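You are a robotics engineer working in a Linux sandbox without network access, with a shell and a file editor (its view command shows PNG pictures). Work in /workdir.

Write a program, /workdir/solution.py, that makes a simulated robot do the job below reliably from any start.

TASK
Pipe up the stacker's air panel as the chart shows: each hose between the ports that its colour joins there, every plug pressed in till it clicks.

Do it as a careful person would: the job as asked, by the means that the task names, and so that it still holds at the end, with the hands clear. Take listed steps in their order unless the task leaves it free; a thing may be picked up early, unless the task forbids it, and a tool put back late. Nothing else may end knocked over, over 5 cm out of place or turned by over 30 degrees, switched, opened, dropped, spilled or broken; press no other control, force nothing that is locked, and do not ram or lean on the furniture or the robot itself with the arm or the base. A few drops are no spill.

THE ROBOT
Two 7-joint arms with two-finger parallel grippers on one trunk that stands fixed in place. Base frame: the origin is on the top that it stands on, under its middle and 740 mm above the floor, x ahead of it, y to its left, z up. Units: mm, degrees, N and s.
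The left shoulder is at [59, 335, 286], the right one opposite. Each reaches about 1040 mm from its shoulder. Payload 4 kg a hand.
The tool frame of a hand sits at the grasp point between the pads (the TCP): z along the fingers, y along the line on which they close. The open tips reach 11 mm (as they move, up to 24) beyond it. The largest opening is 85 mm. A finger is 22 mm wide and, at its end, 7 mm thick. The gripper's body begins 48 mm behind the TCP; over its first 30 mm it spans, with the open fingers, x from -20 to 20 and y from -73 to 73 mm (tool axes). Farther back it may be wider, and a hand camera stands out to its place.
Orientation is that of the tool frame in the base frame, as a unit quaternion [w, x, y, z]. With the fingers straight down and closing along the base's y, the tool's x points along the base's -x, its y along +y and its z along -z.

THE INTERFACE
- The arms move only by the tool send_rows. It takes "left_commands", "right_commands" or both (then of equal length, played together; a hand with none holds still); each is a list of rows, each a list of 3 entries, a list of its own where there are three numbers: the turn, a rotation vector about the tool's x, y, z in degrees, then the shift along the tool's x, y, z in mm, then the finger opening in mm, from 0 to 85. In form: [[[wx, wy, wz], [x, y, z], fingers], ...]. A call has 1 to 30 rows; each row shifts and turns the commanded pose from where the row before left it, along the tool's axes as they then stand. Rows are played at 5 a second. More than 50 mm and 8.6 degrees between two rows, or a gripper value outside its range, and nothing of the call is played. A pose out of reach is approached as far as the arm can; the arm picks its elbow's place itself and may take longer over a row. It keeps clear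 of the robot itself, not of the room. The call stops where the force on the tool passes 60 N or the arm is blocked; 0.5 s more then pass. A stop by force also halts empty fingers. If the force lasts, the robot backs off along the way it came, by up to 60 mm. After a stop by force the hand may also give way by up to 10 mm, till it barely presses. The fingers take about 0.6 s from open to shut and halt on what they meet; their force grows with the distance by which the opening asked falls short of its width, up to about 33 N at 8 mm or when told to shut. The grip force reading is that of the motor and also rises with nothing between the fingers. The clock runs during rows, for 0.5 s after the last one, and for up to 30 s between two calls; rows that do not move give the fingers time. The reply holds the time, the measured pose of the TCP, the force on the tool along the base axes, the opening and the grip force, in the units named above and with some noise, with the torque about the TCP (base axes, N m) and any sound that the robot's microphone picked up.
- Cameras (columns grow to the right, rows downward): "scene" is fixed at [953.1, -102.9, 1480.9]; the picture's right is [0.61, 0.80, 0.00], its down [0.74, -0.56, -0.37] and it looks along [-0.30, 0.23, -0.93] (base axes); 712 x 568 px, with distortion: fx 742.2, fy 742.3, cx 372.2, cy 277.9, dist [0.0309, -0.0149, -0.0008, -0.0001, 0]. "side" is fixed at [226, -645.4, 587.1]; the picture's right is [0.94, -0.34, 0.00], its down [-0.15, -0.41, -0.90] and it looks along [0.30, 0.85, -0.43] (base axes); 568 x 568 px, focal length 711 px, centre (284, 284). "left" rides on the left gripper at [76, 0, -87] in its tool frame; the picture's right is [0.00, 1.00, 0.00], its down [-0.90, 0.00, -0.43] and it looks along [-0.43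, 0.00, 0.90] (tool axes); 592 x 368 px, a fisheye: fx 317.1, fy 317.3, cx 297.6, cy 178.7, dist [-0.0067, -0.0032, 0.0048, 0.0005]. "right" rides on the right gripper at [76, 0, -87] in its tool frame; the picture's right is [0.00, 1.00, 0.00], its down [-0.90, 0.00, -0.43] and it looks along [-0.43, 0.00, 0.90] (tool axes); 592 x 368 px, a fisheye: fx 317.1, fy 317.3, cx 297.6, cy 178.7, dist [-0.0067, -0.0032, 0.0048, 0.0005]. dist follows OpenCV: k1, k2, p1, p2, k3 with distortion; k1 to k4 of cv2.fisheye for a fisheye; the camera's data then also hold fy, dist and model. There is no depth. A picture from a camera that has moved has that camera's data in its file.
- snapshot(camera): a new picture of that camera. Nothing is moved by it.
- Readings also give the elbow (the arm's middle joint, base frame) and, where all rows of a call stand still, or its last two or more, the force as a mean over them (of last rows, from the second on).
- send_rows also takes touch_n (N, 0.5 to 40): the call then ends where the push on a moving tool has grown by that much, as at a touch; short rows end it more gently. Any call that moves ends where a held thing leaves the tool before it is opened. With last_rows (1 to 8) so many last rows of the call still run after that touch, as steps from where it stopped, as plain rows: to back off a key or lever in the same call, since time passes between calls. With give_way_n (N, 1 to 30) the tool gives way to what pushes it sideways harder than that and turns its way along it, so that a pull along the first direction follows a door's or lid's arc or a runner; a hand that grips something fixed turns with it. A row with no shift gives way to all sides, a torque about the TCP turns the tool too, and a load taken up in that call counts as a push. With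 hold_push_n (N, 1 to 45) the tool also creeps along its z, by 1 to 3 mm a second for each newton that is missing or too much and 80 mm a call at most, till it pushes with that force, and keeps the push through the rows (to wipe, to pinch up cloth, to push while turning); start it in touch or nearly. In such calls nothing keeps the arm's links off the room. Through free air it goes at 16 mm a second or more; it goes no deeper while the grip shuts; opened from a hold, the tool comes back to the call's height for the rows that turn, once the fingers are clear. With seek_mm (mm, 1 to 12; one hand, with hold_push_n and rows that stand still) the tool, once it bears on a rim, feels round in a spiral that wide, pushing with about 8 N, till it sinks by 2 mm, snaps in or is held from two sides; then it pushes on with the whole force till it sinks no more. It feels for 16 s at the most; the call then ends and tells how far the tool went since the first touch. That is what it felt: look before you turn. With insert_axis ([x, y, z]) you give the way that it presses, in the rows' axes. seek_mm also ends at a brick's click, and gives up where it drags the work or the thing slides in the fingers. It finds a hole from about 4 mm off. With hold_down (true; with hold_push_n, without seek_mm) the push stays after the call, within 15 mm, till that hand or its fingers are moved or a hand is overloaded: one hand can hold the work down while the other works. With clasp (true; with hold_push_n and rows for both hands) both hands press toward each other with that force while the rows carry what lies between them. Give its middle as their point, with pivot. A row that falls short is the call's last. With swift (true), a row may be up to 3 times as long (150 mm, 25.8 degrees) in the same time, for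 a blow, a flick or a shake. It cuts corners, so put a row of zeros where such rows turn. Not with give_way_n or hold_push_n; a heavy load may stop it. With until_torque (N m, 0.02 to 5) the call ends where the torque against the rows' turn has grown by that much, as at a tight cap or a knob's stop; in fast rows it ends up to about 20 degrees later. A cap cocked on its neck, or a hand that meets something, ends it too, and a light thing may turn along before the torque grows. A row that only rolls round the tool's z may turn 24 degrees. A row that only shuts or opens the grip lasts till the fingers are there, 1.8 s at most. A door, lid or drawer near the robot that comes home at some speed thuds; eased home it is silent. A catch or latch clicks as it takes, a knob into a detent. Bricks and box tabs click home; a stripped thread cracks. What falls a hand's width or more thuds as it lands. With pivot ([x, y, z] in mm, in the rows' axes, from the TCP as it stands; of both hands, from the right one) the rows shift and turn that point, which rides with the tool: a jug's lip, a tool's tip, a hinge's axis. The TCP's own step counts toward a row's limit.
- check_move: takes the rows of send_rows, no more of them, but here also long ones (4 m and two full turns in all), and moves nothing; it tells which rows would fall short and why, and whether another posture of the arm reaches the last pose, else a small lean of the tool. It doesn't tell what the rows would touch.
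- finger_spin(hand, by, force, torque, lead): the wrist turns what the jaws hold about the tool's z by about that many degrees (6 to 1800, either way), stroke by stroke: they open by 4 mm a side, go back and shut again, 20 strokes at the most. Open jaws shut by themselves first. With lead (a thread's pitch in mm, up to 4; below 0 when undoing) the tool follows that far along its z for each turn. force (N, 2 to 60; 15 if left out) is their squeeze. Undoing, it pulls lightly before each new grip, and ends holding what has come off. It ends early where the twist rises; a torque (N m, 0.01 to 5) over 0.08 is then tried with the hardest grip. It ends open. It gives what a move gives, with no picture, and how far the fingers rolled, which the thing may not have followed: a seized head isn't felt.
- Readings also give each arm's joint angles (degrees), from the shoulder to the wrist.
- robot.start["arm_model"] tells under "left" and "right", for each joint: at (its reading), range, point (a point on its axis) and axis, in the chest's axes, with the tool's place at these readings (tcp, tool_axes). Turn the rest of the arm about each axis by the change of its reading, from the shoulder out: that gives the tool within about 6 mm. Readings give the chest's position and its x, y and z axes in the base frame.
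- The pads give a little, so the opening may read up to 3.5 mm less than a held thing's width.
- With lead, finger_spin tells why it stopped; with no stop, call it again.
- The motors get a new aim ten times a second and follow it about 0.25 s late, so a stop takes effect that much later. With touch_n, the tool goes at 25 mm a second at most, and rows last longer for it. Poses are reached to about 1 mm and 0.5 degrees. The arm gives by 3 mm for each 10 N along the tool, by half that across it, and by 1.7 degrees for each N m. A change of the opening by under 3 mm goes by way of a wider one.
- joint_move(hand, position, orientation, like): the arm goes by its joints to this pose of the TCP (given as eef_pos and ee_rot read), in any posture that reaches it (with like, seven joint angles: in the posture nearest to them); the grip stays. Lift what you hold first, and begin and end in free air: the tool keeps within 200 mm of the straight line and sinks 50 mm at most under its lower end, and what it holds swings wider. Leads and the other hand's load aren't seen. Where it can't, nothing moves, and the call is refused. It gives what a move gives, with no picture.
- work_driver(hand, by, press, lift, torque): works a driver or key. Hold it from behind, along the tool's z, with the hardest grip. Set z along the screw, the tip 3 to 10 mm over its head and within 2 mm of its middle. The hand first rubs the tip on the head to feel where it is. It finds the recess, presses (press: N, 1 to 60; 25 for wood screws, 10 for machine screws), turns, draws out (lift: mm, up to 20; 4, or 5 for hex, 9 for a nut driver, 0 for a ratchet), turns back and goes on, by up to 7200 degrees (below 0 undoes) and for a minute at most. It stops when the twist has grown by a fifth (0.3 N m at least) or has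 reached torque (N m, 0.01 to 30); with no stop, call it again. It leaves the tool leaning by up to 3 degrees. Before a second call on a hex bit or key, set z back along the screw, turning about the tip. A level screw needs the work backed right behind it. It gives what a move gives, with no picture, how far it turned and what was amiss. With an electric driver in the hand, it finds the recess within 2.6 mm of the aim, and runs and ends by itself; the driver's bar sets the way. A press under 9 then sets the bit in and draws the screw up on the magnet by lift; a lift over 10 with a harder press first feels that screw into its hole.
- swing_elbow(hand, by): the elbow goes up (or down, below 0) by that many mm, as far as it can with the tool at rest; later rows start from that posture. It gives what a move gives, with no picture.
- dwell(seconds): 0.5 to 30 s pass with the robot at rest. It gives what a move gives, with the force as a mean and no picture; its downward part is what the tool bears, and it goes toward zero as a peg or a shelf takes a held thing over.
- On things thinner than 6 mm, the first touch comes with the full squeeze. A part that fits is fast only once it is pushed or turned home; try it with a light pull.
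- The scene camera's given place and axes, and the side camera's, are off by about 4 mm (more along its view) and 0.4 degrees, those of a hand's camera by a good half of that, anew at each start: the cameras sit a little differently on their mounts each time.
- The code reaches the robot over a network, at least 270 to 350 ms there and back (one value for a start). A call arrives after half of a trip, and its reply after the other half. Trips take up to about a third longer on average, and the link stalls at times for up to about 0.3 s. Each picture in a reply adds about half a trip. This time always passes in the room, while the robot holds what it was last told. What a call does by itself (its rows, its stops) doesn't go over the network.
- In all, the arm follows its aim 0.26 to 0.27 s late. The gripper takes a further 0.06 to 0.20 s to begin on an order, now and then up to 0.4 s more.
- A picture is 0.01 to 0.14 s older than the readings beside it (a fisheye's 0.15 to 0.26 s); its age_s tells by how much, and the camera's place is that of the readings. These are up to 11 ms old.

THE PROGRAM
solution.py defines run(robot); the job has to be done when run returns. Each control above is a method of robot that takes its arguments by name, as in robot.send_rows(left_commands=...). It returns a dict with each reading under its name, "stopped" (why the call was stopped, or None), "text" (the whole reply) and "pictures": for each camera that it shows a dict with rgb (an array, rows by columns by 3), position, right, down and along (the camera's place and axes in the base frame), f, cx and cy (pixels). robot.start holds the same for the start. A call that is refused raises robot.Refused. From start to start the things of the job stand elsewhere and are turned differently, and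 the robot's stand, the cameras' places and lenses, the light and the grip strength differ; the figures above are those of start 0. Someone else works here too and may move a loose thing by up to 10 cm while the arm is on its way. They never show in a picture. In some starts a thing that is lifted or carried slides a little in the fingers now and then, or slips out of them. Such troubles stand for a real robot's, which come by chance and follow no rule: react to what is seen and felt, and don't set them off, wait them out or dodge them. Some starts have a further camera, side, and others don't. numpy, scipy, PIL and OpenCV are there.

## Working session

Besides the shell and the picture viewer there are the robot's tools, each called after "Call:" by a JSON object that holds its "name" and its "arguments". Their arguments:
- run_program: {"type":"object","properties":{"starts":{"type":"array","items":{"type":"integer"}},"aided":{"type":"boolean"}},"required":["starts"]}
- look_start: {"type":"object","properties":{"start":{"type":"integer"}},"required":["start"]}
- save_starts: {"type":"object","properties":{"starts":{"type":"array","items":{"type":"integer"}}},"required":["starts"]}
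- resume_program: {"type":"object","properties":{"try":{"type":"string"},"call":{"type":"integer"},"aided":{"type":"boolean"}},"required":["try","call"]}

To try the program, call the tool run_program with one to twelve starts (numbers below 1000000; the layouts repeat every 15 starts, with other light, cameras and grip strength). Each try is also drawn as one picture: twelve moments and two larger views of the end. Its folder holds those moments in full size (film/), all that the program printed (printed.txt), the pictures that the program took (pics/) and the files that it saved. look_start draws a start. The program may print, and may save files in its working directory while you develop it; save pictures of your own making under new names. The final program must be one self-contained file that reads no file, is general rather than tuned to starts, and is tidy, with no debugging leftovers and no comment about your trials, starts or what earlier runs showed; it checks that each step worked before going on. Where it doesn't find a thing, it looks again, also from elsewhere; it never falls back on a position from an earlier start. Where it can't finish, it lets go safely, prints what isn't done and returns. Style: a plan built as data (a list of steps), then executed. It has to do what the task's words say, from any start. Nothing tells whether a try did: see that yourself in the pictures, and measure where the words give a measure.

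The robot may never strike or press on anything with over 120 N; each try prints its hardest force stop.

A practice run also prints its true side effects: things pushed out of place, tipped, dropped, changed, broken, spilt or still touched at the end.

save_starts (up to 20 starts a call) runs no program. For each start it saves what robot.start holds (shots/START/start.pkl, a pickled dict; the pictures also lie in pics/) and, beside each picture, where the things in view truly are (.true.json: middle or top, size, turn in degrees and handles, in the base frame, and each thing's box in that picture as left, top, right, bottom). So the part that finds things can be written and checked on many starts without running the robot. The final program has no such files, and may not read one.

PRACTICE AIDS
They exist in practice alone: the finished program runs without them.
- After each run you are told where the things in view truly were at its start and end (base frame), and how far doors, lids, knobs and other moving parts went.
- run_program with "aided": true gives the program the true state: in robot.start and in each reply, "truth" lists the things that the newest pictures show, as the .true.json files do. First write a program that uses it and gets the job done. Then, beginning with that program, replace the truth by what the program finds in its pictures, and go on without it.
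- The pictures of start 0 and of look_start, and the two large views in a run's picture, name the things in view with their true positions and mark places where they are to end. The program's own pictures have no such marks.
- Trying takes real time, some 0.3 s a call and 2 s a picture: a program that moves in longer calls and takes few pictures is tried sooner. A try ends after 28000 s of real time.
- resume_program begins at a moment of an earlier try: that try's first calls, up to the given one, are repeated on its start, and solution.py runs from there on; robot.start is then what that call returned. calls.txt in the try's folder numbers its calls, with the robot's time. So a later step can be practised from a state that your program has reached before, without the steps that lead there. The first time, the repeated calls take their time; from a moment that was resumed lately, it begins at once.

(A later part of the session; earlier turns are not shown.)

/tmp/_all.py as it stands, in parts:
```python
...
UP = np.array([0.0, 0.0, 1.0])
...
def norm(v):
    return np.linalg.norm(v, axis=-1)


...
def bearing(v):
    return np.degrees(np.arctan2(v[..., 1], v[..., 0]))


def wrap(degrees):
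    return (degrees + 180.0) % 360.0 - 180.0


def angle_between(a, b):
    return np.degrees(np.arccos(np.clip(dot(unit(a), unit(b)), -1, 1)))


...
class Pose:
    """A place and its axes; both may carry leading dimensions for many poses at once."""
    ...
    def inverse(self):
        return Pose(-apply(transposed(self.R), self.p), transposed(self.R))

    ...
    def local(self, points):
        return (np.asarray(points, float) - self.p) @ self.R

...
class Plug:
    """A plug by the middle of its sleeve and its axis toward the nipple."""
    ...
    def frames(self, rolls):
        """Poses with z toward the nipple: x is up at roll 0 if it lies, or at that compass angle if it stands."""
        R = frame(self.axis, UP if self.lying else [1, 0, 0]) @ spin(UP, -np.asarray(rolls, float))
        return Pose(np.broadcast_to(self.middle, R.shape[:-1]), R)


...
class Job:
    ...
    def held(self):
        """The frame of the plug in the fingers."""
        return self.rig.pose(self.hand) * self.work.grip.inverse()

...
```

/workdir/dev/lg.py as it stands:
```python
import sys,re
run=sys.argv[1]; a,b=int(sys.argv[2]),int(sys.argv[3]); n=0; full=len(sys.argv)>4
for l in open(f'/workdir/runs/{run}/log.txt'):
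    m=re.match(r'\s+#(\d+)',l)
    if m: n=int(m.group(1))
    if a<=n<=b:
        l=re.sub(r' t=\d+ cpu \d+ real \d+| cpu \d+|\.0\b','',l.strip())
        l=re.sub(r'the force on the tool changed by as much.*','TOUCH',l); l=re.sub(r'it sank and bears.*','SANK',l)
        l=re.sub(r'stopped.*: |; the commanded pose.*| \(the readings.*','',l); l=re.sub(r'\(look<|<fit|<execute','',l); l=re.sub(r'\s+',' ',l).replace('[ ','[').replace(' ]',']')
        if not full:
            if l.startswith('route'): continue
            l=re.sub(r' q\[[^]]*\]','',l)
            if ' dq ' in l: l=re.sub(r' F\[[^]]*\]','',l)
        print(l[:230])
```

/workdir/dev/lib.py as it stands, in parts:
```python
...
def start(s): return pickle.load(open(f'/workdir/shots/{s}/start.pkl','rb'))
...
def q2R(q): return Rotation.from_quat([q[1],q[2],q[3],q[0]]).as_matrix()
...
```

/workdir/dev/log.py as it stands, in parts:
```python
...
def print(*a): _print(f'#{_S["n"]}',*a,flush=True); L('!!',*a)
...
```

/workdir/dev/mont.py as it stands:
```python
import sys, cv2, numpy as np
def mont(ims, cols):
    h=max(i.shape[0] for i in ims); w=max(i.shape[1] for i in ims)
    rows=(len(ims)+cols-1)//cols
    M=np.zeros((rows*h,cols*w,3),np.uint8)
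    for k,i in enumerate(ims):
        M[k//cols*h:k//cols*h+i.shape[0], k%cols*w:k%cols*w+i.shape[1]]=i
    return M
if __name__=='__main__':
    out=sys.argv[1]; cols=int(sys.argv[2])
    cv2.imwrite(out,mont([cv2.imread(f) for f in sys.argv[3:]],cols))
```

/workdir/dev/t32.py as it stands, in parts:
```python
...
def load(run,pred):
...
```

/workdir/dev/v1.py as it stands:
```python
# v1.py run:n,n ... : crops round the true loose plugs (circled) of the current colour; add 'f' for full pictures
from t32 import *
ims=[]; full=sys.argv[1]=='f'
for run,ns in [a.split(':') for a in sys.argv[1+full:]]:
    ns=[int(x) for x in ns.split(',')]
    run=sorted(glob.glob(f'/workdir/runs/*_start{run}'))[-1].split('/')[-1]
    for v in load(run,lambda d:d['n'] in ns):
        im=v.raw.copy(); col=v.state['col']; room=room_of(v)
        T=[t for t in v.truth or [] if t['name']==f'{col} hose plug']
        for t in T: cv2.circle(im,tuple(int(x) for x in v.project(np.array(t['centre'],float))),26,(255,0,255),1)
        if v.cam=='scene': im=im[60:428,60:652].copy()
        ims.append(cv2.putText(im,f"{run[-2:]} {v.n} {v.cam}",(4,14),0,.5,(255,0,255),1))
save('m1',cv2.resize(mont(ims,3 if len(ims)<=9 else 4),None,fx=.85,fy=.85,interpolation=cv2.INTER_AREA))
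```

View /workdir/dev/m1.png

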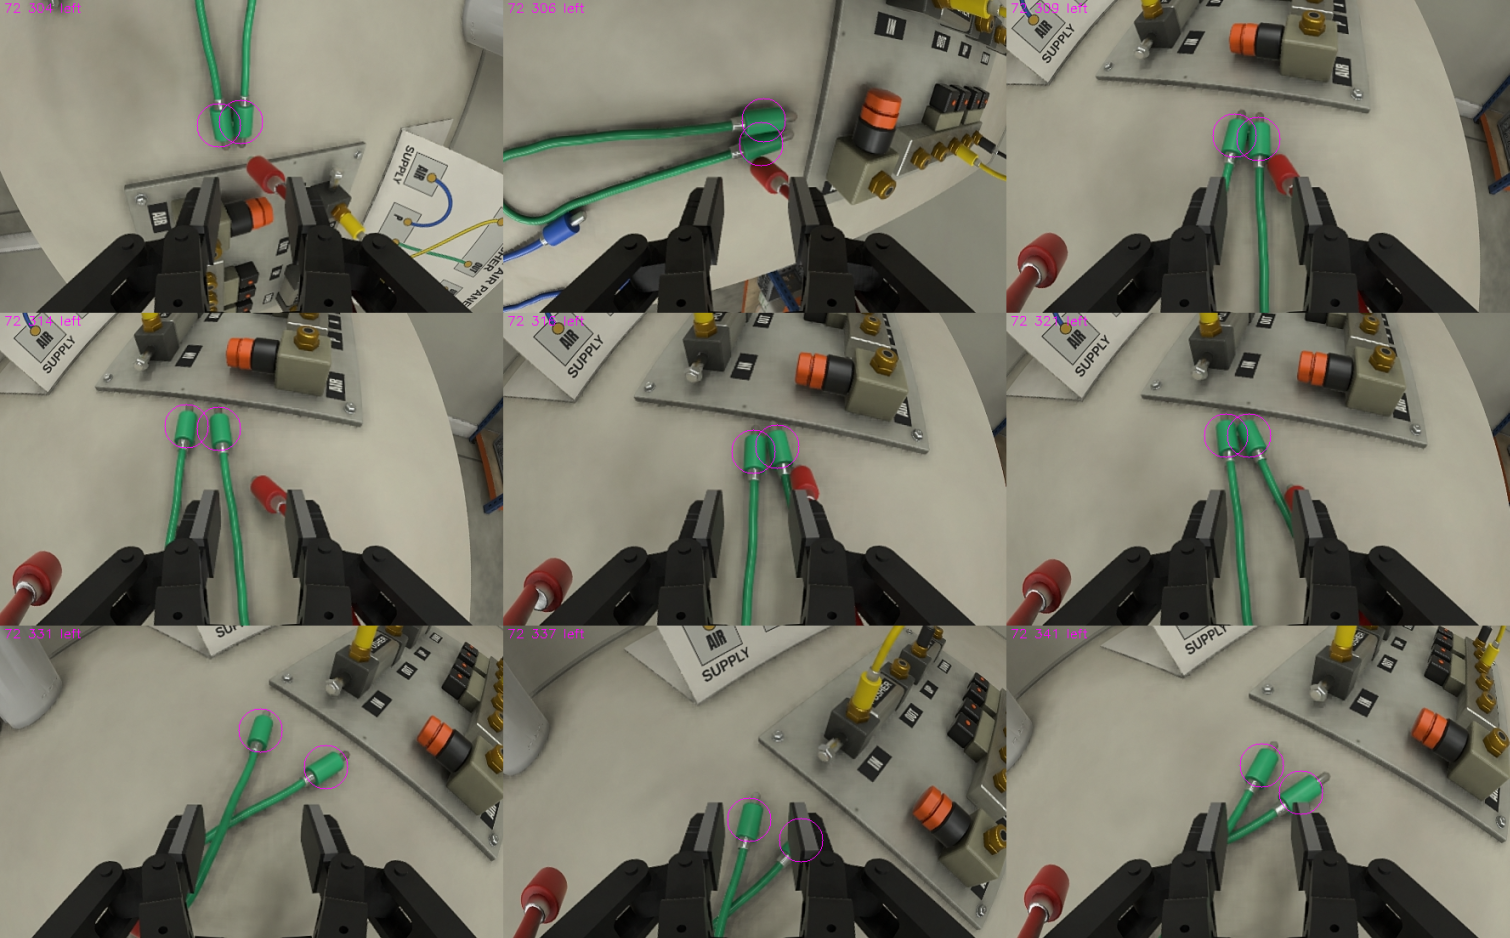

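```bash
cd /workdir/dev; cat t32.py log.py | head -220; cat src/60_rig.py
```

```text
from lib import *
def load(run,pred):
    mounts={h:Mount([2.5]*3+[.3]*3) for h in HANDS}; mounts['scene']=Mount([6]*3+[.5]*3); out=[]
    with open(f'/workdir/runs/{run}/log.pkl','rb') as f:
        while True:
            try: d=pickle.load(f)
            except EOFError: break
            if not pred(d) and d['n']>14: continue
            d['pic']['rgb']=cv2.imdecode(d['pic']['rgb'],-1)
            c=d['cam']; n=d['now']
            hand=(Pose(np.array(n[c+'_eef_pos']),q2R(n[c+'_ee_rot'])),n[c+'_grip_width']) if c in HANDS else ()
            v=View(d['pic'],mounts[c],*hand); v.raw=d['pic']['rgb']; v.n=d['n']; v.cam=c; v.who=d['who']; v.truth=d['truth']; v.now=n; v.state=d['state']; v.run=run
            mounts[c].learn(d['err'])
            if pred(d): out.append(v)
    return out
def room_of(v):
    room=Room(); s=v.state; room.panel=Pose(*s['panel']); room.chart=s['chart'] and Pose(*s['chart'])
    for c,ps in s['hoses'].items(): room.hoses[c].plugs=[Plug(c,m,a,k,p) for m,a,k,p in ps]
    return room
RUNS=[os.path.basename(r) for r in sorted(glob.glob('/workdir/runs/012_*'))]
if __name__=='__main__':
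  ims=[]
  for run in RUNS:
    out=[]
    for v in load(run,lambda d:d['who'].startswith('look<hanging')):
        room=room_of(v); col=v.state['col']; held=(v.tool*Pose(*v.state['grip']).inverse()).p
        t=[t for t in v.truth if t['name']==col+' hose plug' and norm(t['centre']-held)>20]
        def allowed(points):
            away = points - held
            return (norm(away[:, :2]) < 150) & (away[:, 2] < -70) & (away[:, 2] > -200)
        P=spot(v,col,room,allowed); p=P[0] if P else None
        if not t: out.append(f'{v.n} no truth'); continue
        rel=t[0]['centre']-held; px=v.project(np.array(t[0]['centre'],float))
        out.append(f"{v.n}:{col[:3]} r{norm(rel[:2]):.0f} z{rel[2]:.0f} "+(f"m{p.match:.1f} daz{wrap(bearing(p.middle-held)-bearing(rel)):.0f} e{norm(p.middle-t[0]['centre']):.0f}" if p else 'NONE'))
        if p is None or p.match<.4 or norm(p.middle-t[0]['centre'])>25:
            im=v.raw.copy(); cv2.circle(im,tuple(int(x) for x in px),22,(255,0,255),1); ims.append(cv2.putText(im,f"{run[-2:]} {v.n} {col}",(4,14),0,.5,(255,0,255),1))
    print(run[-2:],' | '.join(out))
  save('m1',cv2.resize(mont(ims[:16],4),None,fx=.8,fy=.8)); print(len(ims))


# ---- dev logging
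import pickle, time, sys, traceback
np.set_printoptions(precision=1, suppress=True, linewidth=250)
_F=open('log.txt','w'); _print=print; _T0=time.time()
def L(*a): _print(*a,file=_F,flush=True)
def print(*a): _print(f'#{_S["n"]}',*a,flush=True); L('!!',*a)
_S={'n':0,'cpu':0,'col':None,'job':None}
_call=Rig.call; _move=Rig.move
def _c(self,control,**k):
    t=time.time(); cpu=time.process_time()-_S['cpu']
    try:
        r=_call(self,control,**k)
    except Refusal as e:
        h=k.get('hand','left'); L(f"   refused {str(e)[:20]} from {self.joints(h).round().astype(int)} to {np.round(k.get('like',[0])).astype(int)} w{self.width(h)} p{self.pose(h).p} -> {np.array(k.get('position',0))}"); raise
    finally:
        _S['n']+=1; _S['cpu']=time.process_time()
    h=k.get('hand') or ('left' if 'left_commands' in k else 'right')
    n=self.now; ex=' '.join(f'{a[:5]}={b}' for a,b in k.items() if a in('touch_n','hold_push_n','seek_mm'))
    like=' dq %.0f'%np.abs(np.array(k['like'])-self.joints(h)).max() if 'like' in k else ' rows %d'%len(k.get(h+'_commands',[]))
    L(f"   #{_S['n']} t={n['time']:.0f} cpu {cpu:.0f} real {time.time()-t:.0f} {h[0]}{like} {ex} p{self.pose(h).p} q{self.joints(h).round().astype(int)} F{self.force(h)} w{self.width(h)} {n.get('heard','')} {[v for a,v in n.items() if 'first touch' in a] or ''} {(r or '').split(': ',1)[-1][:70]}")
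    for l in n['text'].split('\n'):
        if not l.startswith(('left_','right_','chest','time','heard','stopped')) and 'joints allow' not in l and 'first touch' not in l: L('      txt',l[:150])
    return r
def _m(self,hand,*goals,**k):
    r=_move(self,hand,*goals,**k); T=self.pose(hand)
    if norm(T.p-goals[-1].p)>1.5: L(f"      miss {T.p-goals[-1].p} {norm(turn_of(T.R.T@goals[-1].R)):.1f}deg")
    return r
def _true(T,col): return [t for t in T or [] if t['name']==f'{col} hose plug']
def _l(self,camera):
    cpu=time.process_time()-_S['cpu']
    r=self.robot.snapshot(camera=camera); _S['n']+=1; _S['cpu']=time.process_time()
    picture=r['pictures'][camera]
    hand = (self.pose(camera), self.width(camera)) if camera in HANDS else ()
    v=View(picture, self.mounts[camera], *hand); v.n=_S['n']; v.truth=r.get('truth')
    who='<'.join(sys._getframe(i).f_code.co_name for i in (2,3,4) )
    P=dict(picture); P['rgb']=cv2.imencode('.png',picture['rgb'])[1]
    j=_S['job']; hold=j and j.holding and j.work or None
    state=j and dict(panel=j.room.panel and (j.room.panel.p,j.room.panel.R),chart=j.room.chart and (j.room.chart.p,j.room.chart.R),
        hoses={c:[(p.middle,p.axis,p.match,p.port) for p in h.plugs] for c,h in j.room.hoses.items()},grip=hold and (hold.grip.p,hold.grip.R),col=_S['col'])
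    with open('log.pkl','ab') as f: pickle.dump(dict(n=_S['n'],cam=camera,who=who,pic=P,now={k:x for k,x in self.now.items() if k not in('pictures','arm_model','text','truth')},truth=r.get('truth'),err=self.mounts[camera].error.copy(),state=state),f)
    tp=_true(v.truth,_S['col'])
    L(f"   #{_S['n']} look {camera} ({who}) cpu {cpu:.0f} true",[(t['centre'],t['yaw'],t['tilt']) for t in tp])
    if hold and tp:
        f=self.pose(hold.hand)*hold.grip.inverse(); t=min(tp,key=lambda t:norm(t['centre']-f.p))
        L(f"      in-hand err (n,y,a) {f.local(t['centre'])-[0,0,1.5]} tilt believed {angle_between(f.R[:,2],-UP):.0f} true {t['tilt']}")
    return v
Rig.call=_c; Rig.look=_l; Rig.move=_m
def _P(p): return f"{p.middle} ax{(p.axis*100).round().astype(int)} m{p.match:.2f} v{len(p.views)}{'f' if p.flat else ''}"
def _wrap(cls,name,before=None,after=None):
    f=getattr(cls,name)
    def g(self,*a,**k):
        if before: before(self,*a)
        r=f(self,*a,**k)
        if after: after(self,r,*a)
        return r
    setattr(cls,name,g)
def _opt(tag):
    def g(self,o,*a):
        if o is None: L(tag,None); return
        yaw=bearing(self.room.panel.R[:,0]); tilt=90-angle_between(o.grip.R[:,2],UP)
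        L(f"{tag} {o.plug.colour} {o.hand} cost {o.cost:.1f} tilt {tilt:.0f} plug {self.room.panel.local(o.plug.middle)} x-from {wrap(bearing(o.start.R[:,0])-yaw):.0f}",
          f"-> {o.port} from {wrap(bearing(o.end.R[:,0])-yaw):.0f} bend {o.bend} top {max(w.p[2] for w in o.way):.0f}" if o.port else f"grip {o.grip.p} -> {self.room.panel.local(o.end.p)} dir {wrap(bearing(o.end.R[:,2])-yaw):.0f}")
    return g
def _ref(self,r,hose,*a):
    tp=_true(self.views[-1].truth,hose.colour); out=[]
    for p in r:
        t=min(tp,key=lambda t:norm(t['centre']-p.middle),default=None)
        out.append(_P(p)+('' if t is None else f" err{p.at(1.5)-t['centre']} tilt {min(angle_between(p.axis,UP),angle_between(p.axis,-UP)):.0f}/{t['tilt']}"))
    L('   refresh',' | '.join(out))
_wrap(Job,'__init__',after=lambda s,r,*a:_S.update(job=s))
_wrap(Job,'fit',before=lambda s,c,n:(_S.update(col=c),L('== fit',c,n)))
_wrap(Scout,'refresh',after=_ref)
_wrap(Scout,'survey_ports',after=lambda s,r:L('survey',s.room.panel.p,bearing(s.room.panel.R[:,0]),s.rig.mounts[s.hand].error,[len(x[1]) for x in s.survey.sightings]))
_wrap(Scout,'find_hoses',after=lambda s,r:L('hoses',*[f"\n  {c} {[_P(p) for p in h.plugs]}" for c,h in s.room.hoses.items()]))
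_wrap(Planner,'order',after=lambda s,r,*a:L('order',r,s.pauses))
for _n in('first_plug','second_plug','staging','shifting','pressing'): _wrap(Planner,_n,after=_opt(_n))
_wrap(Pilot,'route',after=lambda s,r,h,a,b,*x:L(f'      route cost {r[0]:.1f} direct time {np.abs(a-b).max()/19:.1f} stops {len(r[1])-2}') if r[0]>np.abs(a-b).max()/19+8 else 0)
def _hang(self,p,col,held,*a):
    t=[t for t in _true(self.views[-1].truth,col) if norm(t['centre']-held)>20]
    L('   partner',p and f"{_P(p)} az {bearing(p.middle-held):.0f}",t and f"true rel {t[0]['centre']-held} az {bearing(t[0]['centre']-held):.0f}")
_wrap(Scout,'partner',after=_hang)
_wrap(Planner,'turn_to_land',after=lambda s,r,w,*a:L(f"   turn {r} {w.port} from {wrap(bearing(w.end.R[:,0])-bearing(s.room.panel.R[:,0])):.0f} bend {w.bend:.0f} finish {at_angles(w.prospects[w.port][1],bearing(w.end.R[:,0])+w.bend):.1f}"))
_wrap(Job,'push_home',before=lambda s,a,k:(s.rig.robot.start.get('truth') and s.scout.look(),L(f"   seat tool z {(a*s.work.grip).p}")))
_wrap(Job,'grip_higher',before=lambda s:L('   grip higher'))
_wrap(Scout,'check_ports',before=lambda s:L('== check'),after=lambda s,r:L('   checked',{c:len(h.seated) for c,h in s.room.hoses.items()}))
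_run=run
def run(robot):
    try: _run(robot)
    finally:
        j=_S['job']
        pickle.dump(dict(ports={p:j.room.port(p) for p in PORTS},sway={c:h.sway for c,h in j.room.hoses.items()}),open('end.pkl','wb'))
        _print(f"real {time.time()-_T0:.0f} s, cpu {time.process_time():.0f} s")
# ---------------------------------------------------------------- driving the robot

class Rig:
    """The robot's controls and its latest readings."""

    def __init__(self, robot):
        self.robot, self.now = robot, robot.start
        chest = Pose(np.array(self.now["chest position"]), np.array(self.now["chest axes"]).T)
        self.arms = {hand: Arm(self.now["arm_model"][hand], chest) for hand in HANDS}
        self.mounts = {hand: Mount([2.5, 2.5, 4.0, 0.3, 0.3, 0.3]) for hand in HANDS}
        self.mounts["scene"] = Mount([6.0] * 3 + [0.5] * 3)
        self.opening = {hand: 85.0 for hand in HANDS}
        self.home = {hand: self.pose(hand) for hand in HANDS}
        self.snaps = self.pops = 0  # how often a plug was heard to latch, and to be pulled out

    def call(self, control, **arguments):
        try:
            self.now = getattr(self.robot, control)(**arguments)
        except self.robot.Refused as refusal:
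            raise Refusal(f"{control} was refused: {refusal}") from refusal
        heard = str(self.now.get("heard", ""))
        self.snaps += "snap" in heard or "click" in heard
        self.pops += heard.count("pop")
        return self.now["stopped"]

    def pose(self, hand):
        w, x, y, z = self.now[hand + "_ee_rot"]
        return Pose(np.array(self.now[hand + "_eef_pos"]), Rotation.from_quat([x, y, z, w]).as_matrix())

    def joints(self, hand):
        return np.array(self.now[hand + "_joint angles"])

    def width(self, hand):
        return self.now[hand + "_grip_width"]

    def force(self, hand):
        return np.array(self.now.get(hand + "_mean force", self.now[hand + "_contact_force"]))

    def look(self, camera):
        picture = self.robot.snapshot(camera=camera)["pictures"][camera]
        hand = (self.pose(camera), self.width(camera)) if camera in HANDS else ()
        return View(picture, self.mounts[camera], *hand)

    def move(self, hand, *goals, mm=25.0, degrees=6.0, opening=None, **options):
        """Takes the tool straight from goal to goal; returns why it was stopped, or None."""
        if opening is not None:
            self.opening[hand] = float(opening)
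        way = steps_through([self.pose(hand), *goals], mm, degrees)
        steps = way[:-1].inverse() * way[1:]
        rows = [[w.tolist(), s.tolist(), self.opening[hand]] for w, s in zip(turn_of(steps.R), steps.p)]
        for first in range(0, len(rows), 30):
            stopped = self.call("send_rows", **{hand + "_commands": rows[first:first + 30]}, **options)
            if stopped:
                return stopped
        return "it fell short" if norm(self.pose(hand).p - goals[-1].p) > 12 else None

    def stay(self, hand, rows=1, opening=None, shift=(0, 0, 0), **options):
        """Rows that leave the tool where it is but for a small shift, to work the fingers or to press."""
        if opening is not None:
            self.opening[hand] = float(opening)
        shifts = [(self.pose(hand).R.T @ shift).tolist()] + [[0, 0, 0]] * (rows - 1)
        return self.call("send_rows", **{hand + "_commands": [[[0, 0, 0], s, self.opening[hand]] for s in shifts]}, **options)

    def press(self, hand, push, seek=None):
        """Presses straight down, feeling round for a hole this far or else yielding to what pushes sideways."""
        options = {"seek_mm": seek} if seek else {"shift": 0.25 * self.force(hand).clip(-10, 10) * [1, 1, 0]}
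        self.stay(hand, 4, hold_push_n=push, insert_axis=(self.pose(hand).R.T @ -UP).tolist(), **options)

    def swing(self, hand, q, goal=None, halvings=2):
        """Takes the arm by its joints to this posture, in parts or by rows if need be; tells whether it has it."""
        arm, start = self.arms[hand], self.joints(hand)
        goal = goal or arm.chain(q)[2]
        x, y, z, w = Rotation.from_matrix(goal.R).as_quat()
        try:
            stopped = self.call("joint_move", hand=hand, position=goal.p.tolist(), orientation=[w, x, y, z], like=q.tolist())
        except Refusal:
            span = np.abs(q - start).max()
            if halvings and span > 25:
                return self.swing(hand, arm.between(start, q), None, halvings - 1) and self.swing(hand, q, goal, halvings - 1)
            tools = arm.chain(line(start, q, int(span / 8) + 2))[2]
            stopped = self.move(hand, *(tools[i] for i in range(1, len(tools.p) - 1)), goal)
        if stopped:
            raise Setback(f"the {hand} arm was stopped on its way: {stopped}")
        return np.abs(self.joints(hand) - q).max() < 20
```

```bash
cd /workdir/dev; export OMP_NUM_THREADS=1 OPENBLAS_NUM_THREADS=1; ls /workdir/runs | awk -F_ '{print $1}' | uniq -c | tr '\n' ' '; cat > h1.py <<'EOF'
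# dataset of first-plug hangs
from lib import *
import re
rows=[]
for run in sorted(glob.glob('/workdir/runs/01[2-5]_*')):
    name=os.path.basename(run); recs=[]
    if not os.path.exists(run+'/log.pkl'): continue
    with open(run+'/log.pkl','rb') as f:
        while True:
            try: d=pickle.load(f)
            except EOFError: break
            d.pop('pic'); recs.append(d)
    qs={}
    for l in open(run+'/log.txt'):
        m=re.match(r'\s+#(\d+) t=.*? real \d+ ([lr]) (dq|rows) .*?p\[(.*?)\] q\[(.*?)\]',l)
        if m: qs[int(m[1])]=(m[2],m[3],np.array(m[5].split(),float),np.array(m[4].split(),float))
    for i,d in enumerate(recs):
        if ('partner' in d['who'] or 'hanging' in d['who']) and d['state']['grip'] and not recs[i-1]['state']['grip']:
            j=i
            while j+1<len(recs) and recs[j+1]['state']['grip'] and recs[j+1]['n']-recs[j]['n']<=2 and np.allclose(recs[j+1]['now'][d['cam']+'_eef_pos'],d['now'][d['cam']+'_eef_pos'],atol=1): j+=1
            rows.append(dict(run=name,before=recs[i-1],after=recs[j],first=d,qs={n:q for n,q in qs.items() if recs[i-1]['n']<n<d['n']}))
pickle.dump(rows,open('h1.pkl','wb')); print(len(rows))
print([t for t in rows[0]['after']['truth'] if 'hose' in t['name']][:3])
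EOF
python h1.py
```

```text
      1 002       1 003       1 004       1 005       4 006       3 007       4 008       3 009       1 010       1 011      12 012      12 013      12 015 73
[{'name': 'blue air hose', 'centre': [358.0, 30.0, 4.0], 'corners': [[448.0, 66.0, 8.0], [420.0, 105.0, 8.0], [286.0, -6.0, 3.0], [307.0, -34.0, 3.0]], 'top_z': 8.0}, {'name': 'blue hose plug', 'centre': [466.0, 79.0, 8.0], 'size': [16.0, 16.0, 47.0], 'yaw': 126.0, 'tilt': 90, 'foot_top_z': [0.0, 16.0]}, {'name': 'blue hose plug', 'centre': [438.0, 117.0, 8.0], 'size': [16.0, 16.0, 47.0], 'yaw': 126.0, 'tilt': 90, 'foot_top_z': [0.0, 16.0]}]
```

```bash
cd /workdir/dev; export OMP_NUM_THREADS=1 OPENBLAS_NUM_THREADS=1; grep -h -o "look left ([a-z_<>]*" /workdir/runs/013_*/log.txt | sort | uniq -c; cat > h2.py <<'EOF'
from lib import *
rows=pickle.load(open('h1.pkl','rb'))
st=pickle.load(open('/workdir/shots/0/start.pkl','rb'))
for r in rows:
    a=r['after']; b=r['before']; c=a['cam']; col=a['state']['col']; n=a['now']
    tool=Pose(np.array(n[c+'_eef_pos']),q2R(n[c+'_ee_rot'])); grip=Pose(*a['state']['grip']); held=tool*grip.inverse()
    tilt=90-angle_between(grip.R[:,2],UP)
    T=[t for t in a['truth'] if t['name']==col+' hose plug' and norm(t['centre']-held.p)>20]
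    H=[t for t in a['truth'] if t['name']==col+' air hose']
    s=''
    if T:
        rel=T[0]['centre']-held.p; s=f"bend {wrap(bearing(rel)-bearing(held.R[:,0])):5.0f} r{norm(rel[:2]):4.0f} z{rel[2]:5.0f} t{T[0]['tilt']:3d}"
    if H:
        rel=H[0]['centre']-held.p; s+=f" | hose b{wrap(bearing(rel)-bearing(held.R[:,0])):5.0f} r{norm(rel[:2]):3.0f} z{rel[2]:4.0f} top{H[0]['top_z']-held.p[2]:4.0f}"
    # before
    P=[t for t in b['truth'] if t['name']==col+' hose plug']; H=[t for t in b['truth'] if t['name']==col+' air hose']
    nb=b['now']; tb=Pose(np.array(nb[c+'_eef_pos']),q2R(nb[c+'_ee_rot']))
    k=min(r['qs']); ks=sorted(r['qs']); 
    pl=[Plug(col,m,ax) for m,ax,_,_ in b['state']['hoses'][col]]
    pk=min(pl,key=lambda p:norm(p.middle-r['qs'][ks[2]][3])); f=pk.frames(0)
    o=[t for t in P if norm(t['centre']-pk.middle)>8]
    u=''
    if o: u=f"other y,z {f.local(np.array(o[0]['centre'],float))[1:].round()} dyaw {wrap(2*(o[0]['yaw']-90-bearing(pk.axis)))/2:4.0f}"
    if H: u+=f" hose y,z {f.local(np.array(H[0]['centre'],float))[1:].round()} top {H[0]['top_z']:.0f}"
    print(r['run'][:3],r['run'][-2:],f"{a['n']:4d} {col[:3]} t{tilt:.0f} {s} || {u}")
EOF
python h2.py
```

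```text
    172 look left (look<hanging<g
    448 look left (look<look_at<look_anew
     20 look left (look<look_at<read_chart
     38 look left (look<look_at<survey_ports
    107 look left (look<press_in<seat_first
    113 look left (look<press_in<seat_second
    217 look left (look<refresh<g
     54 look left (look<take<seat_first
     58 look left (look<take<seat_second
     35 look left (look<take<shift
015 60   41 bla t45 bend  -109 r  82 z -118 t 10 | hose b -113 r 87 z  35 top 100 || other y,z [38.  6.] dyaw    4 hose y,z [  23. -111.] top 8
015 60  115 red t35 bend  -161 r 121 z  -85 t 19 | hose b -146 r 88 z  57 top 131 || other y,z [ 188. -185.] dyaw   89 hose y,z [  30. -155.] top 16
015 60  139 red t55 bend  -106 r  81 z -118 t 11 | hose b -111 r 87 z  35 top 103 || other y,z [61.  7.] dyaw    1 hose y,z [  34. -111.] top 10
015 60  192 yel t55 bend   107 r  81 z -114 t 11 | hose b  109 r 86 z  39 top 105 || other y,z [-53.   1.] dyaw   -2 hose y,z [ -26. -115.] top 8
015 60  238 gre t55 bend  -100 r  79 z -106 t  9 | hose b -103 r 82 z  45 top 112 || other y,z [70. -2.] dyaw   -8 hose y,z [  28. -117.] top 10
015 60  306 blu t55 bend    96 r  81 z -112 t 11 | hose b   98 r 86 z  40 top 109 || other y,z [-48.   1.] dyaw   -1 hose y,z [ -24. -114.] top 8
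015 61   45 bla t45 bend  -101 r  81 z -114 t 10 | hose b -103 r 85 z  39 top 105 || other y,z [44.  4.] dyaw    4 hose y,z [  27. -113.] top 8
015 61   94 red t35 bend    99 r  80 z -110 t 10 | hose b  102 r 84 z  42 top 109 || other y,z [-184. -156.] dyaw   78 hose y,z [ -31. -152.] top 16
015 61  160 gre t55 bend  -101 r  79 z -106 t 10 | hose b -103 r 82 z  44 top 111 || other y,z [50.  3.] dyaw    0 hose y,z [  26. -113.] top 8
015 61  208 yel t55 bend    95 r  81 z -116 t 11 | hose b   96 r 86 z  38 top 104 || other y,z [-47.   2.] dyaw   -0 hose y,z [ -23. -115.] top 8
015 61  253 blu t55 bend   101 r  83 z -116 t 11 | hose b  103 r 87 z  37 top 105 || other y,z [-47.   3.] dyaw    0 hose y,z [ -22. -113.] top 8
015 62   30 gre t55 bend  -105 r  79 z -105 t 10 | hose b -106 r 83 z  45 top 112 || other y,z [48.  1.] dyaw    0 hose y,z [  23. -114.] top 8
015 62  206 blu t55 bend   112 r  85 z -118 t 11 | hose b  115 r 90 z  36 top 103 || other y,z [-48.   2.] dyaw    0 hose y,z [ -24. -113.] top 8
015 62  261 bla t35 bend    98 r  82 z -117 t 11 | hose b   99 r 86 z  36 top 104 || other y,z [-47.   2.] dyaw    0 hose y,z [ -24. -113.] top 8
015 62  295 bla t55 bend   112 r  83 z -121 t 10 | hose b  115 r 88 z  33 top  99 || other y,z [-91. -17.] dyaw   14 hose y,z [ -26. -120.] top 17
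015 62  343 bla t45 bend   104 r  82 z -118 t 10 | hose b  106 r 86 z  36 top 103 || other y,z [-159.  -74.] dyaw   52 hose y,z [ -33. -133.] top 12
015 62  391 red t35 bend  -100 r  80 z -112 t 10 | hose b -102 r 85 z  39 top 109 || other y,z [52.  5.] dyaw   -3 hose y,z [  26. -112.] top 8
015 62  462 yel t55 bend  -110 r  28 z   -4 t 25 | hose b   61 r 16 z 106 top 191 || other y,z [22. -6.] dyaw  -29 hose y,z [ -19. -111.] top 13
015 62  495 yel t55 bend  -100 r  33 z   -7 t 30 | hose b   97 r 21 z 101 top 183 || other y,z [ 44. -14.] dyaw  -41 hose y,z [ -18. -110.] top 12
015 62  523 yel t65 bend  -108 r  29 z   -8 t 24 | hose b   97 r 15 z 104 top 189 || other y,z [ 80. -47.] dyaw  -60 hose y,z [ -13. -112.] top 10
015 63   32 gre t55 bend   -99 r  79 z -105 t 10 | hose b -101 r 83 z  46 top 113 || other y,z [48.  0.] dyaw    0 hose y,z [  24. -115.] top 8
015 63   99 yel t55 bend  -101 r  82 z -116 t 10 | hose b -102 r 87 z  38 top 103 || other y,z [61.  1.] dyaw   -0 hose y,z [  30. -115.] top 8
015 63  148 blu t55 bend   108 r  65 z  -75 t 15 | hose b  110 r 68 z  68 top 146 || other y,z [-48.   1.] dyaw    1 hose y,z [ -11. -113.] top 8
015 63  214 bla t55 bend    97 r  83 z -118 t 10 | hose b  100 r 87 z  36 top 103 || other y,z [-72.   6.] dyaw    7 hose y,z [ -33. -112.] top 8
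015 63  273 red t55 bend  -104 r  80 z -110 t 10 | hose b -106 r 84 z  41 top 111 || other y,z [28.  2.] dyaw    9 hose y,z [  22. -112.] top 8
015 64   60 bla t55 bend    90 r  80 z -115 t 11 | hose b   89 r 86 z  39 top 105 || other y,z [ 72. -33.] dyaw  -50 hose y,z [ -10. -114.] top 12
015 64   93 bla t55 bend   -90 r  81 z -113 t 11 | hose b  -91 r 85 z  40 top 108 || other y,z [106. -29.] dyaw  -23 hose y,z [  28. -126.] top 12
015 64  156 red t45 bend  -118 r  79 z -117 t 11 | hose b -125 r 83 z  36 top  99 || other y,z [ 177. -258.] dyaw   64 hose y,z [  27. -169.] top 16
015 64  282 yel t55 bend   107 r  82 z -118 t 11 | hose b  109 r 86 z  35 top 102 || other y,z [-45.   2.] dyaw   -0 hose y,z [ -22. -114.] top 8
015 64  335 gre t55 bend  -104 r  79 z -108 t 10 | hose b -106 r 84 z  43 top 109 || other y,z [50.  2.] dyaw    0 hose y,z [  26. -113.] top 8
015 64  388 blu t55 bend   101 r  83 z -115 t 11 | hose b  103 r 88 z  38 top 106 || other y,z [-78. -11.] dyaw   15 hose y,z [ -23. -119.] top 8
015 65   47 bla t35 bend  -100 r  81 z -117 t 11 | hose b -103 r 85 z  36 top 102 || other y,z [41.  6.] dyaw    3 hose y,z [  24. -110.] top 8
015 65  115 red t55 bend  -107 r  86 z -128 t 10 | hose b -109 r 89 z  28 top  96 || other y,z [ 204. -208.] dyaw   75 hose y,z [  41. -155.] top 20
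015 65  193 yel t55 bend   100 r  82 z -116 t 10 | hose b  102 r 86 z  37 top 104 || other y,z [-49.   3.] dyaw    0 hose y,z [ -25. -113.] top 8
015 65  250 gre t35 bend   103 r  77 z -105 t 11 | hose b  104 r 80 z  45 top 112 || other y,z [34. -6.] dyaw  -33 hose y,z [ -15. -108.] top 17
015 65  339 blu t55 bend   -71 r  75 z -110 t 13 | hose b  -76 r 85 z  41 top 109 || other y,z [-61. -24.] dyaw   45 hose y,z [  10. -112.] top 12
015 67   39 bla t45 bend  -109 r  82 z -115 t 10 | hose b -112 r 86 z  38 top 104 || other y,z [40.  5.] dyaw    4 hose y,z [  24. -112.] top 12
015 67  119 red t55 bend  -133 r  84 z -154 t 12 | hose b -143 r 92 z   7 top  73 || other y,z [ 171. -259.] dyaw   66 hose y,z [  21. -170.] top 20
015 67  223 yel t55 bend    94 r  82 z -118 t 11 | hose b   95 r 86 z  36 top 103 || other y,z [-48.   1.] dyaw   -0 hose y,z [ -24. -115.] top 8
015 67  296 gre t35 bend   -96 r  79 z -108 t 11 | hose b  -97 r 83 z  43 top 109 || other y,z [48.  1.] dyaw    0 hose y,z [  25. -115.] top 8
015 67  354 blu t55 bend    94 r  83 z -113 t 10 | hose b   95 r 87 z  39 top 108 || other y,z [-46.   1.] dyaw   -1 hose y,z [ -21. -114.] top 8
015 68   40 bla t45 bend  -106 r  81 z -113 t 10 | hose b -108 r 85 z  40 top 106 || other y,z [29.  5.] dyaw    6 hose y,z [  20. -112.] top 16
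015 68   85 red t45 bend    85 r  81 z -113 t 10 | hose b   87 r 86 z  40 top 106 || other y,z [-20.   3.] dyaw  -11 hose y,z [ -22. -113.] top 16
015 68  164 yel t55 bend  -148 r 115 z -213 t 14 | hose b -120 r 92 z -44 top  52 || other y,z [-35.  -1.] dyaw   -4 hose y,z [ -19. -115.] top 10
015 68  191 yel t55 bend  -125 r 114 z -218 t 14 | hose b  -96 r 90 z -47 top  52 || other y,z [ -71. -138.] dyaw  -88 hose y,z [  53. -107.] top 20
015 68  280 gre t55 bend  -101 r  78 z -103 t 10 | hose b -104 r 82 z  47 top 114 || other y,z [133. -46.] dyaw  -34 hose y,z [  32. -130.] top 8
015 68  333 blu t55 bend   105 r  82 z -113 t 10 | hose b  108 r 87 z  40 top 108 || other y,z [-46.   1.] dyaw   -1 hose y,z [ -24. -115.] top 8
015 70   43 bla t45 bend   -70 r  83 z -120 t 10 | hose b  -72 r 86 z  35 top 100 || other y,z [ 178. -192.] dyaw  -85 hose y,z [  30. -149.] top 64
015 70   86 red t45 bend   121 r  67 z -244 t 14 | hose b   86 r 65 z -61 top  52 || other y,z [  98. -195.] dyaw  -72 hose y,z [  17. -155.] top 172
015 70  299 yel t55 bend  -104 r 167 z -238 t 11 | hose b  -94 r 98 z -56 top  52 || other y,z [-49.   2.] dyaw   -1 hose y,z [ -26. -114.] top 8
015 70  332 yel t45 bend   -99 r  90 z -112 t 27 | hose b  -96 r 83 z  34 top  97 || other y,z [ 60. -11.] dyaw  -38 hose y,z [  18. -114.] top 23
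015 70  457 gre t45 bend   100 r  30 z  -14 t 28 | hose b -121 r 24 z  98 top 176 || other y,z [133. -55.] dyaw  -38 hose y,z [  27. -130.] top 8
015 70  481 gre t55 bend  -123 r  62 z -206 t 18 | hose b -102 r 83 z -35 top  54 || other y,z [12. 61.] dyaw   47 hose y,z [ 78. -46.] top 8
015 70  513 gre t45 bend   -83 r  85 z   -8 t 52 | hose b  -73 r 52 z  92 top 167 || other y,z [ 48. -59.] dyaw   81 hose y,z [ -17. -111.] top 12
015 70  574 blu t55 bend    98 r  83 z -114 t 10 | hose b  101 r 87 z  39 top 107 || other y,z [-45.  -1.] dyaw   -1 hose y,z [ -23. -115.] top 8
015 71   42 bla t45 bend  -110 r  84 z -121 t 10 | hose b -113 r 89 z  33 top  98 || other y,z [43.  9.] dyaw    5 hose y,z [  28. -109.] top 8
015 71  114 bla t35 bend   -92 r  83 z -118 t 10 | hose b  -94 r 87 z  36 top 101 || other y,z [ 197. -149.] dyaw  -80 hose y,z [  41. -148.] top 16
015 71  202 red t35 bend   100 r  79 z -112 t 10 | hose b  102 r 84 z  41 top 107 || other y,z [-178. -139.] dyaw   78 hose y,z [ -27. -145.] top 8
015 71  262 yel t55 bend    93 r  82 z -117 t 11 | hose b   94 r 86 z  36 top 103 || other y,z [-47.   3.] dyaw    2 hose y,z [ -21. -113.] top 8
015 71  329 gre t45 bend    92 r  79 z -109 t 11 | hose b   92 r 83 z  42 top 109 || other y,z [ 32. -10.] dyaw  -34 hose y,z [ -16. -110.] top 13
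015 71  461 blu t55 bend    98 r  82 z -114 t 11 | hose b  100 r 87 z  39 top 107 || other y,z [-49.   2.] dyaw    0 hose y,z [ -24. -114.] top 8
015 71  602 gre t35 bend   -67 r  26 z -108 t 83 | hose b  -61 r 77 z -28 top  54 || other y,z [ 40. -82.] dyaw   48 hose y,z [ 36. -17.] top 88
015 71  643 gre t65 bend  -103 r  46 z -151 t 68 | hose b  -90 r 82 z -37 top  54 || other y,z [ 64. -55.] dyaw    9 hose y,z [ 81. -31.] top 39
015 72   39 bla t45 bend   -99 r  82 z -117 t 10 | hose b -100 r 87 z  37 top 102 || other y,z [45.  5.] dyaw    3 hose y,z [  27. -112.] top 8
015 72  115 red t55 bend  -129 r  86 z -132 t 11 | hose b -137 r 93 z  23 top  86 || other y,z [ 183. -104.] dyaw  -64 hose y,z [  39. -139.] top 17
015 72  261 yel t55 bend   105 r  82 z -117 t 10 | hose b  108 r 86 z  36 top 102 || other y,z [-46.   3.] dyaw   -0 hose y,z [ -22. -114.] top 8
015 72  397 blu t55 bend   101 r  82 z -114 t 10 | hose b  104 r 86 z  38 top 107 || other y,z [-75.  -8.] dyaw   11 hose y,z [ -20. -117.] top 8
015 72  670 gre t45 bend   -51 r  82 z -103 t 12 | hose b  -59 r 84 z  45 top 116 || other y,z [ 180. -111.] dyaw  -65 hose y,z [  35. -140.] top 9
015 72  752 red t55 bend   -83 r  80 z -121 t 11 | hose b  -78 r 85 z  33 top 100 || other y,z [82. -2.] dyaw   -8 hose y,z [  36. -115.] top 11
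015 74   31 gre t55 bend  -132 r  84 z -180 t 12 | hose b -147 r 95 z -14 top  56 || other y,z [52.  6.] dyaw   -1 hose y,z [  26. -111.] top 15
015 74  119 yel t45 bend   -61 r  94 z -155 t  9 | hose b  -67 r 94 z  11 top  80 || other y,z [106. -27.] dyaw   -3 hose y,z [  28. -119.] top 67
015 74  232 bla t55 bend    98 r  84 z -119 t 10 | hose b  100 r 87 z  35 top 102 || other y,z [-44.   8.] dyaw   -3 hose y,z [ -28. -111.] top 8
015 74  284 red t35 bend  -102 r  79 z -110 t 11 | hose b -104 r 84 z  42 top 112 || other y,z [48.  2.] dyaw    0 hose y,z [  23. -113.] top 8
```

```bash
cd /workdir/dev; export OMP_NUM_THREADS=1 OPENBLAS_NUM_THREADS=1; python v1.py 68:164,191 70:86,299,457 74:31 67:119 72:115 62:462; python lg.py 015_start70 273 302 f | cut -c1-170; python lg.py 015_start74 14 40 f | cut -c1-170
```

```text
#273 look scene (scene<seat_second) true [([721, 383, 60], 101, 1), ([554, 428, 69], -108, 2)]
== fit yellow 2
refresh [327.2 304.5 7.7] ax[45 89 -2] m0.96 v2f err[0.8 -1.2 -0.4] tilt 89/90 | [284.5 325.9 7.7] ax[46 89 0] m0.85 v2f err[1.2 -0.8 -0.3] tilt 90/90
first_plug yellow right cost 10.2 tilt 55 plug [-244.3 224.5 7.7] x-from 18 -> IN from -150 bend 102 top 133
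#274 l dq 3 p[388.9 607.1 400.4] q[0 23 66 72 -21 98 1] F[-0.2 0.5 -0.5] w31.7
#275 r dq 1 p[547.3 211.3 296.8] q[53 43 19 51 -23 64 -84] F[-0.1 0. 0.8] w85.1
#276 look right look_at<survey_ports) true [([327, 307, 8], 154, 90), ([284, 328, 8], 153, 90)]
#277 r dq 2 p[460.9 227. 183.5] q[58 37 1 91 26 17 -35] F[-0.1 -1. 0.2] w85.1
#278 look right look_at<survey_ports) true [([327, 307, 8], 154, 90), ([284, 328, 8], 153, 90)]
refused joint_move was refus from [58 37 1 91 26 17 -35] to [60 53 43 59 111 -57 -49] w85.1 p[460.9 227. 183.5] -> [572. 273.2 228.6]
#280 r dq 4 p[598.6 329.3 313.9] q[57 45 18 74 69 -18 -40] F[0.7 -0.6 0.3] w85.1
#281 r dq 2 p[572.6 272.7 228.9] q[59 53 41 58 113 -57 -50] F[-0.1 0.2 1.1] w85.1
#282 look right look_at<survey_ports) true [([327, 307, 8], 154, 90), ([284, 328, 8], 153, 90)]
survey [658.1 319.6 0.] 44.98013101631428 [0.7 1. -1.9 -0. -0. 0.1] [3, 5, 6, 3, 6, 5]
#283 r rows 1 p[572.4 273. 228.9] q[59 53 41 58 113 -57 -50] F[-0. 0.2 0.] w32.5
#284 r dq 1 p[294.5 238.9 64.5] q[70 50 -1 122 -8 -46 2] F[0.4 -0.3 -0.1] w32.5
#285 look right refresh<g) true [([327, 307, 8], 154, 90), ([284, 328, 8], 153, 90)]
refresh [327.1 305.4 7.5] ax[44 90 -1] m1.08 v3f err[0.8 -0.3 -0.5] tilt 89/90 | [284.4 326.6 7.6] ax[44 90 -1] m0.92 v3f err[1.1 -0. -0.5] tilt 89/90
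#286 r rows 7 touch=12 p[311.9 275. 35.9] q[69 55 -1 114 -7 -43 3] F[0.7 0.2 -0.5] w32.5
#287 r rows 6 touch=6 p[319.2 289.9 22.7] q[69 58 -1 110 -7 -42 3] F[0.2 -0.3 -0.7] w32.5
#288 r rows 1 p[319.3 289.7 23.2] q[69 58 -1 110 -7 -42 3] F[0.4 -0.2 0.9] w15.8
#289 r rows 9 p[316.7 290.1 149.9] q[70 40 1 111 -10 -26 6] F[0.6 0. -1.1] w15.8
miss [-2.7 1.3 1.5] 0.2deg
route cost 15.9 direct time 7.4 stops 1
route cost 15.8 direct time 6.7 stops 1
#290 r dq 1 p[314.9 279.8 272.3] q[75 26 7 110 -15 -11 10] F[-0.7 -0.2 -0.4] w15.8
refused joint_move was refus from [75 26 7 110 -15 -11 10] to [30 48 -58 62 -138 -53 -4] w15.8 p[314.9 279.8 272.3] -> [439. 300.3 309.3]
refused joint_move was refus from [75 26 7 110 -15 -11 10] to [53 37 -25 86 -77 -32 3] w15.8 p[314.9 279.8 272.3] -> [444.9 339.8 338.5]
#293 r dq 1 p[371.1 342. 328.8] q[64 31 -8 98 -46 -22 6] F[0.4 0.6 -0.6] w15.8
#294 r dq 0 p[444.9 340. 338.7] q[53 37 -25 86 -77 -32 3] F[-0.5 -0.5 0.7] w15.8
#295 r dq 1 p[438.9 300.2 309.2] q[30 49 -59 61 -137 -53 -5] F[0.5 0. -0.2] w15.8
#296 r rows 0 p[438.5 300.4 309.1] q[30 49 -59 61 -137 -54 -4] F[-0.2 0. -0.4] w15.8
#297 look right partner<g) true [([442, 315, 290], -13, 1), ([297, 397, 53], -129, 10)]
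in-hand err (n,y,a) [0.4 0.4 -0.2] tilt believed 0 true 1
partner None true rel [-145.9 81.9 -238.4] az 151
#298 r rows 0 p[438.6 300.4 309.1] q[30 49 -59 61 -137 -54 -4] F[-0. 0.1 -0.4] w15.8
#299 look right partner<g) true [([442, 315, 290], -13, 1), ([297, 397, 53], -130, 11)]
in-hand err (n,y,a) [0.4 0.5 -0.2] tilt believed 0 true 1
partner None true rel [-145.9 81.9 -238.4] az 151
turn False IN from -150 bend 102 finish 1.6
#300 r rows 17 p[439.2 301. 114.2] q[31 58 -46 78 -124 -28 -18] F[0. 0.3 -0.1] w15.8
#301 look right partner<g) true [([443, 316, 95], -13, 1), ([452, 420, 23], 44, 12)]
in-hand err (n,y,a) [0. 0.2 -0.] tilt believed 0 true 1
partner None true rel [8.8 104.1 -73.5] az 85
#302 r rows 17 p[437.8 302.5 309.2] q[30 49 -59 61 -136 -53 -5] F[0.3 -0.1 -0.8] w15.8
miss [-0.8 2.1 0.1] 0.3deg
!! fit the yellow hose: the other end of the yellow hose doesn't hang free
#14 l dq 3 p[315.8 265.3 118.1] q[9 28 4 117 -9 58 -147] F[-0.7 1. 0.1] w85.5
#15 look left look_at<look_anew) true [([287, 268, 8], -178, 90), ([236, 261, 8], -177, 90)]
refresh [286.9 265.8 8.1] ax[-5 100 0] m1.13 v2f err[-0.2 -0.7 0.1] tilt 90/90 | [235.2 258.6 7.9] ax[-6 100 -1] m0.90 v1f err[-0.9 -0.9 -0.1] tilt 90/90
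first_plug green left cost 8.2 tilt 55 plug [-281.4 56.3 7.9] x-from 3 -> OUT from -15 bend -102 top 133
#16 l rows 1 p[315.7 265.7 118.] q[9 28 4 117 -9 58 -147] F[0.1 0. -0.1] w31.9
#17 l dq 0 p[239.8 185.3 63.7] q[75 54 16 108 10 70 -160] F[-0.4 0.1 0.7] w31.9
#18 look left refresh<g) true [([287, 268, 8], -178, 90), ([236, 261, 8], -177, 90)]
refresh [286.6 266. 8.2] ax[-5 100 0] m1.13 v3f err[-0.5 -0.5 0.2] tilt 90/90 | [235.4 258.8 8.] ax[-5 100 0] m1.08 v2f err[-0.7 -0.7 0.] tilt 90/90
#19 l rows 6 touch=12 p[236.4 223.9 36.5] q[76 57 20 114 8 60 -157] F[-0.5 -0.3 -0.4] w31.9
#20 l rows 6 touch=6 p[235.3 243.5 23.4] q[78 60 24 117 6 55 -154] F[-1.1 0.2 -0.1] w31.9
miss [-1. 1.2 -0.1] 0.2deg
#21 l rows 1 p[235.3 243.1 23.6] q[78 60 24 117 6 56 -154] F[0.1 -0.2 -0.] w16.1
#22 l rows 9 p[236.6 241.9 148.3] q[81 41 28 118 12 72 -152] F[0.2 -0.7 -1.9] w16.1
route cost 69.8 direct time 6.7 stops 1
route cost 69.5 direct time 7.5 stops 2
route cost 66.6 direct time 5 stops 1
route cost 73.7 direct time 7.9 stops 2
route cost 73.6 direct time 8 stops 1
#23 l dq 2 p[288.1 332.2 287.4] q[64 18 46 109 15 89 -148] F[-0.6 0.5 -1.1] w16.1
#24 l dq 6 p[237.3 212.9 294.1] q[82 4 50 110 0 87 -117] F[-0.5 -0.7 -0.6] w16.1
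refused joint_move was refus from [82 4 50 110 0 87 -117] to [82 -11 150 107 0 98 -9] w16.1 p[237.3 212.9 294.1] -> [144. 489.4 307.2]
#26 l dq 3 p[251.3 380.1 316.3] q[80 -5 96 109 1 93 -65] F[0.5 0. -1.1] w16.1
#27 l dq 8 p[143.5 489.4 306.8] q[76 -12 142 107 1 98 -10] F[0.3 0.6 -1.1] w16.1
#28 r rows 0 p[450.3 -511.4 400.1] q[-2 17 34 71 -10 94 95] F[-0.1 0. -0.] w85.1
#29 look left partner<g) true [([185, 403, 111], 116, 12), ([140, 474, 289], 161, 0)]
in-hand err (n,y,a) [-0.1 0.5 0.6] tilt believed 0 true 0
partner [185. 400.2 112.5] ax[-5 34 -94] m0.70 v1 az -58 true rel [45.6 -71.3 -180.1] az -57
#30 r rows 0 p[450.2 -511.4 400.1] q[-2 17 34 71 -10 94 95] F[0. 0.1 -0.] w85.1
#31 look left partner<g) true [([185, 403, 111], 116, 12), ([140, 474, 289], 161, 0)]
in-hand err (n,y,a) [-0.1 0.5 0.6] tilt believed 0 true 0
partner [183.2 406.2 116.9] ax[-4 11 -99] m0.72 v1 az -57 true rel [45.6 -71.3 -180.1] az -57
turn True OUT from 10 bend -132 finish 0.8
#32 l dq 5 p[137. 490.3 307.2] q[63 -9 144 110 -6 96 -18] F[0.5 -0.3 -1.] w16.1
#33 r rows 0 p[450.3 -511.4 400.1] q[-2 17 34 71 -10 94 95] F[-0.2 -0. 0.1] w85.1
#34 look left partner<g) true [([212, 428, 111], 140, 12), ([140, 475, 289], -175, 1)]
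in-hand err (n,y,a) [0.1 0.1 0.9] tilt believed 0 true 1
partner [212.2 427.1 112.] ax[-48 87 -9] m0.67 v1 az -33 true rel [72.3 -46.9 -180.5] az -33
#35 r rows 0 p[450.3 -511.4 400.1] q[-2 17 34 71 -10 94 95] F[0.1 0. 0.] w85.1
#36 look left partner<g) true [([212, 428, 111], 140, 12), ([140, 475, 289], -175, 1)]
in-hand err (n,y,a) [0.1 0.1 0.9] tilt believed 0 true 1
partner [211.9 427.5 111.9] ax[-7 15 -99] m0.67 v1 az -33 true rel [72.3 -46.9 -180.5] az -33
turn False OUT from 10 bend -133 finish 0.9
#37 l rows 17 p[136.8 488.1 110.6] q[71 -33 149 127 4 57 -26] F[0.9 0. -0.1] w16.1
miss [-0.5 -1.6 -0.6] 0.1deg
#38 look left partner<g) true [([205, 429, 31], 159, 17), ([140, 473, 93], -175, 0)]
in-hand err (n,y,a) [0.2 0.6 0.4] tilt believed 0 true 0
partner [204.5 430.3 34.1] ax[-16 11 -98] m0.73 v1 az -33 true rel [65.5 -43.7 -63.9] az -34
turn False OUT from 10 bend -133 finish 0.9
seat tool z [137.3 489.7 87.2]
#39 l rows 2 touch=8 p[137.7 491.1 103.3] q[72 -35 150 127 5 56 -27] F[-0.3 0.5 0.4] w16.1
miss [0.4 1.4 0.1] 0.0deg
#40 l rows 7 touch=5 p[137.5 489.8 94.3] q[72 -36 150 128 6 54 -27] F[0.1 -0.1 -4.] w16.1 TOUCH
miss [0.2 0.1 4.1] 0.2deg
```

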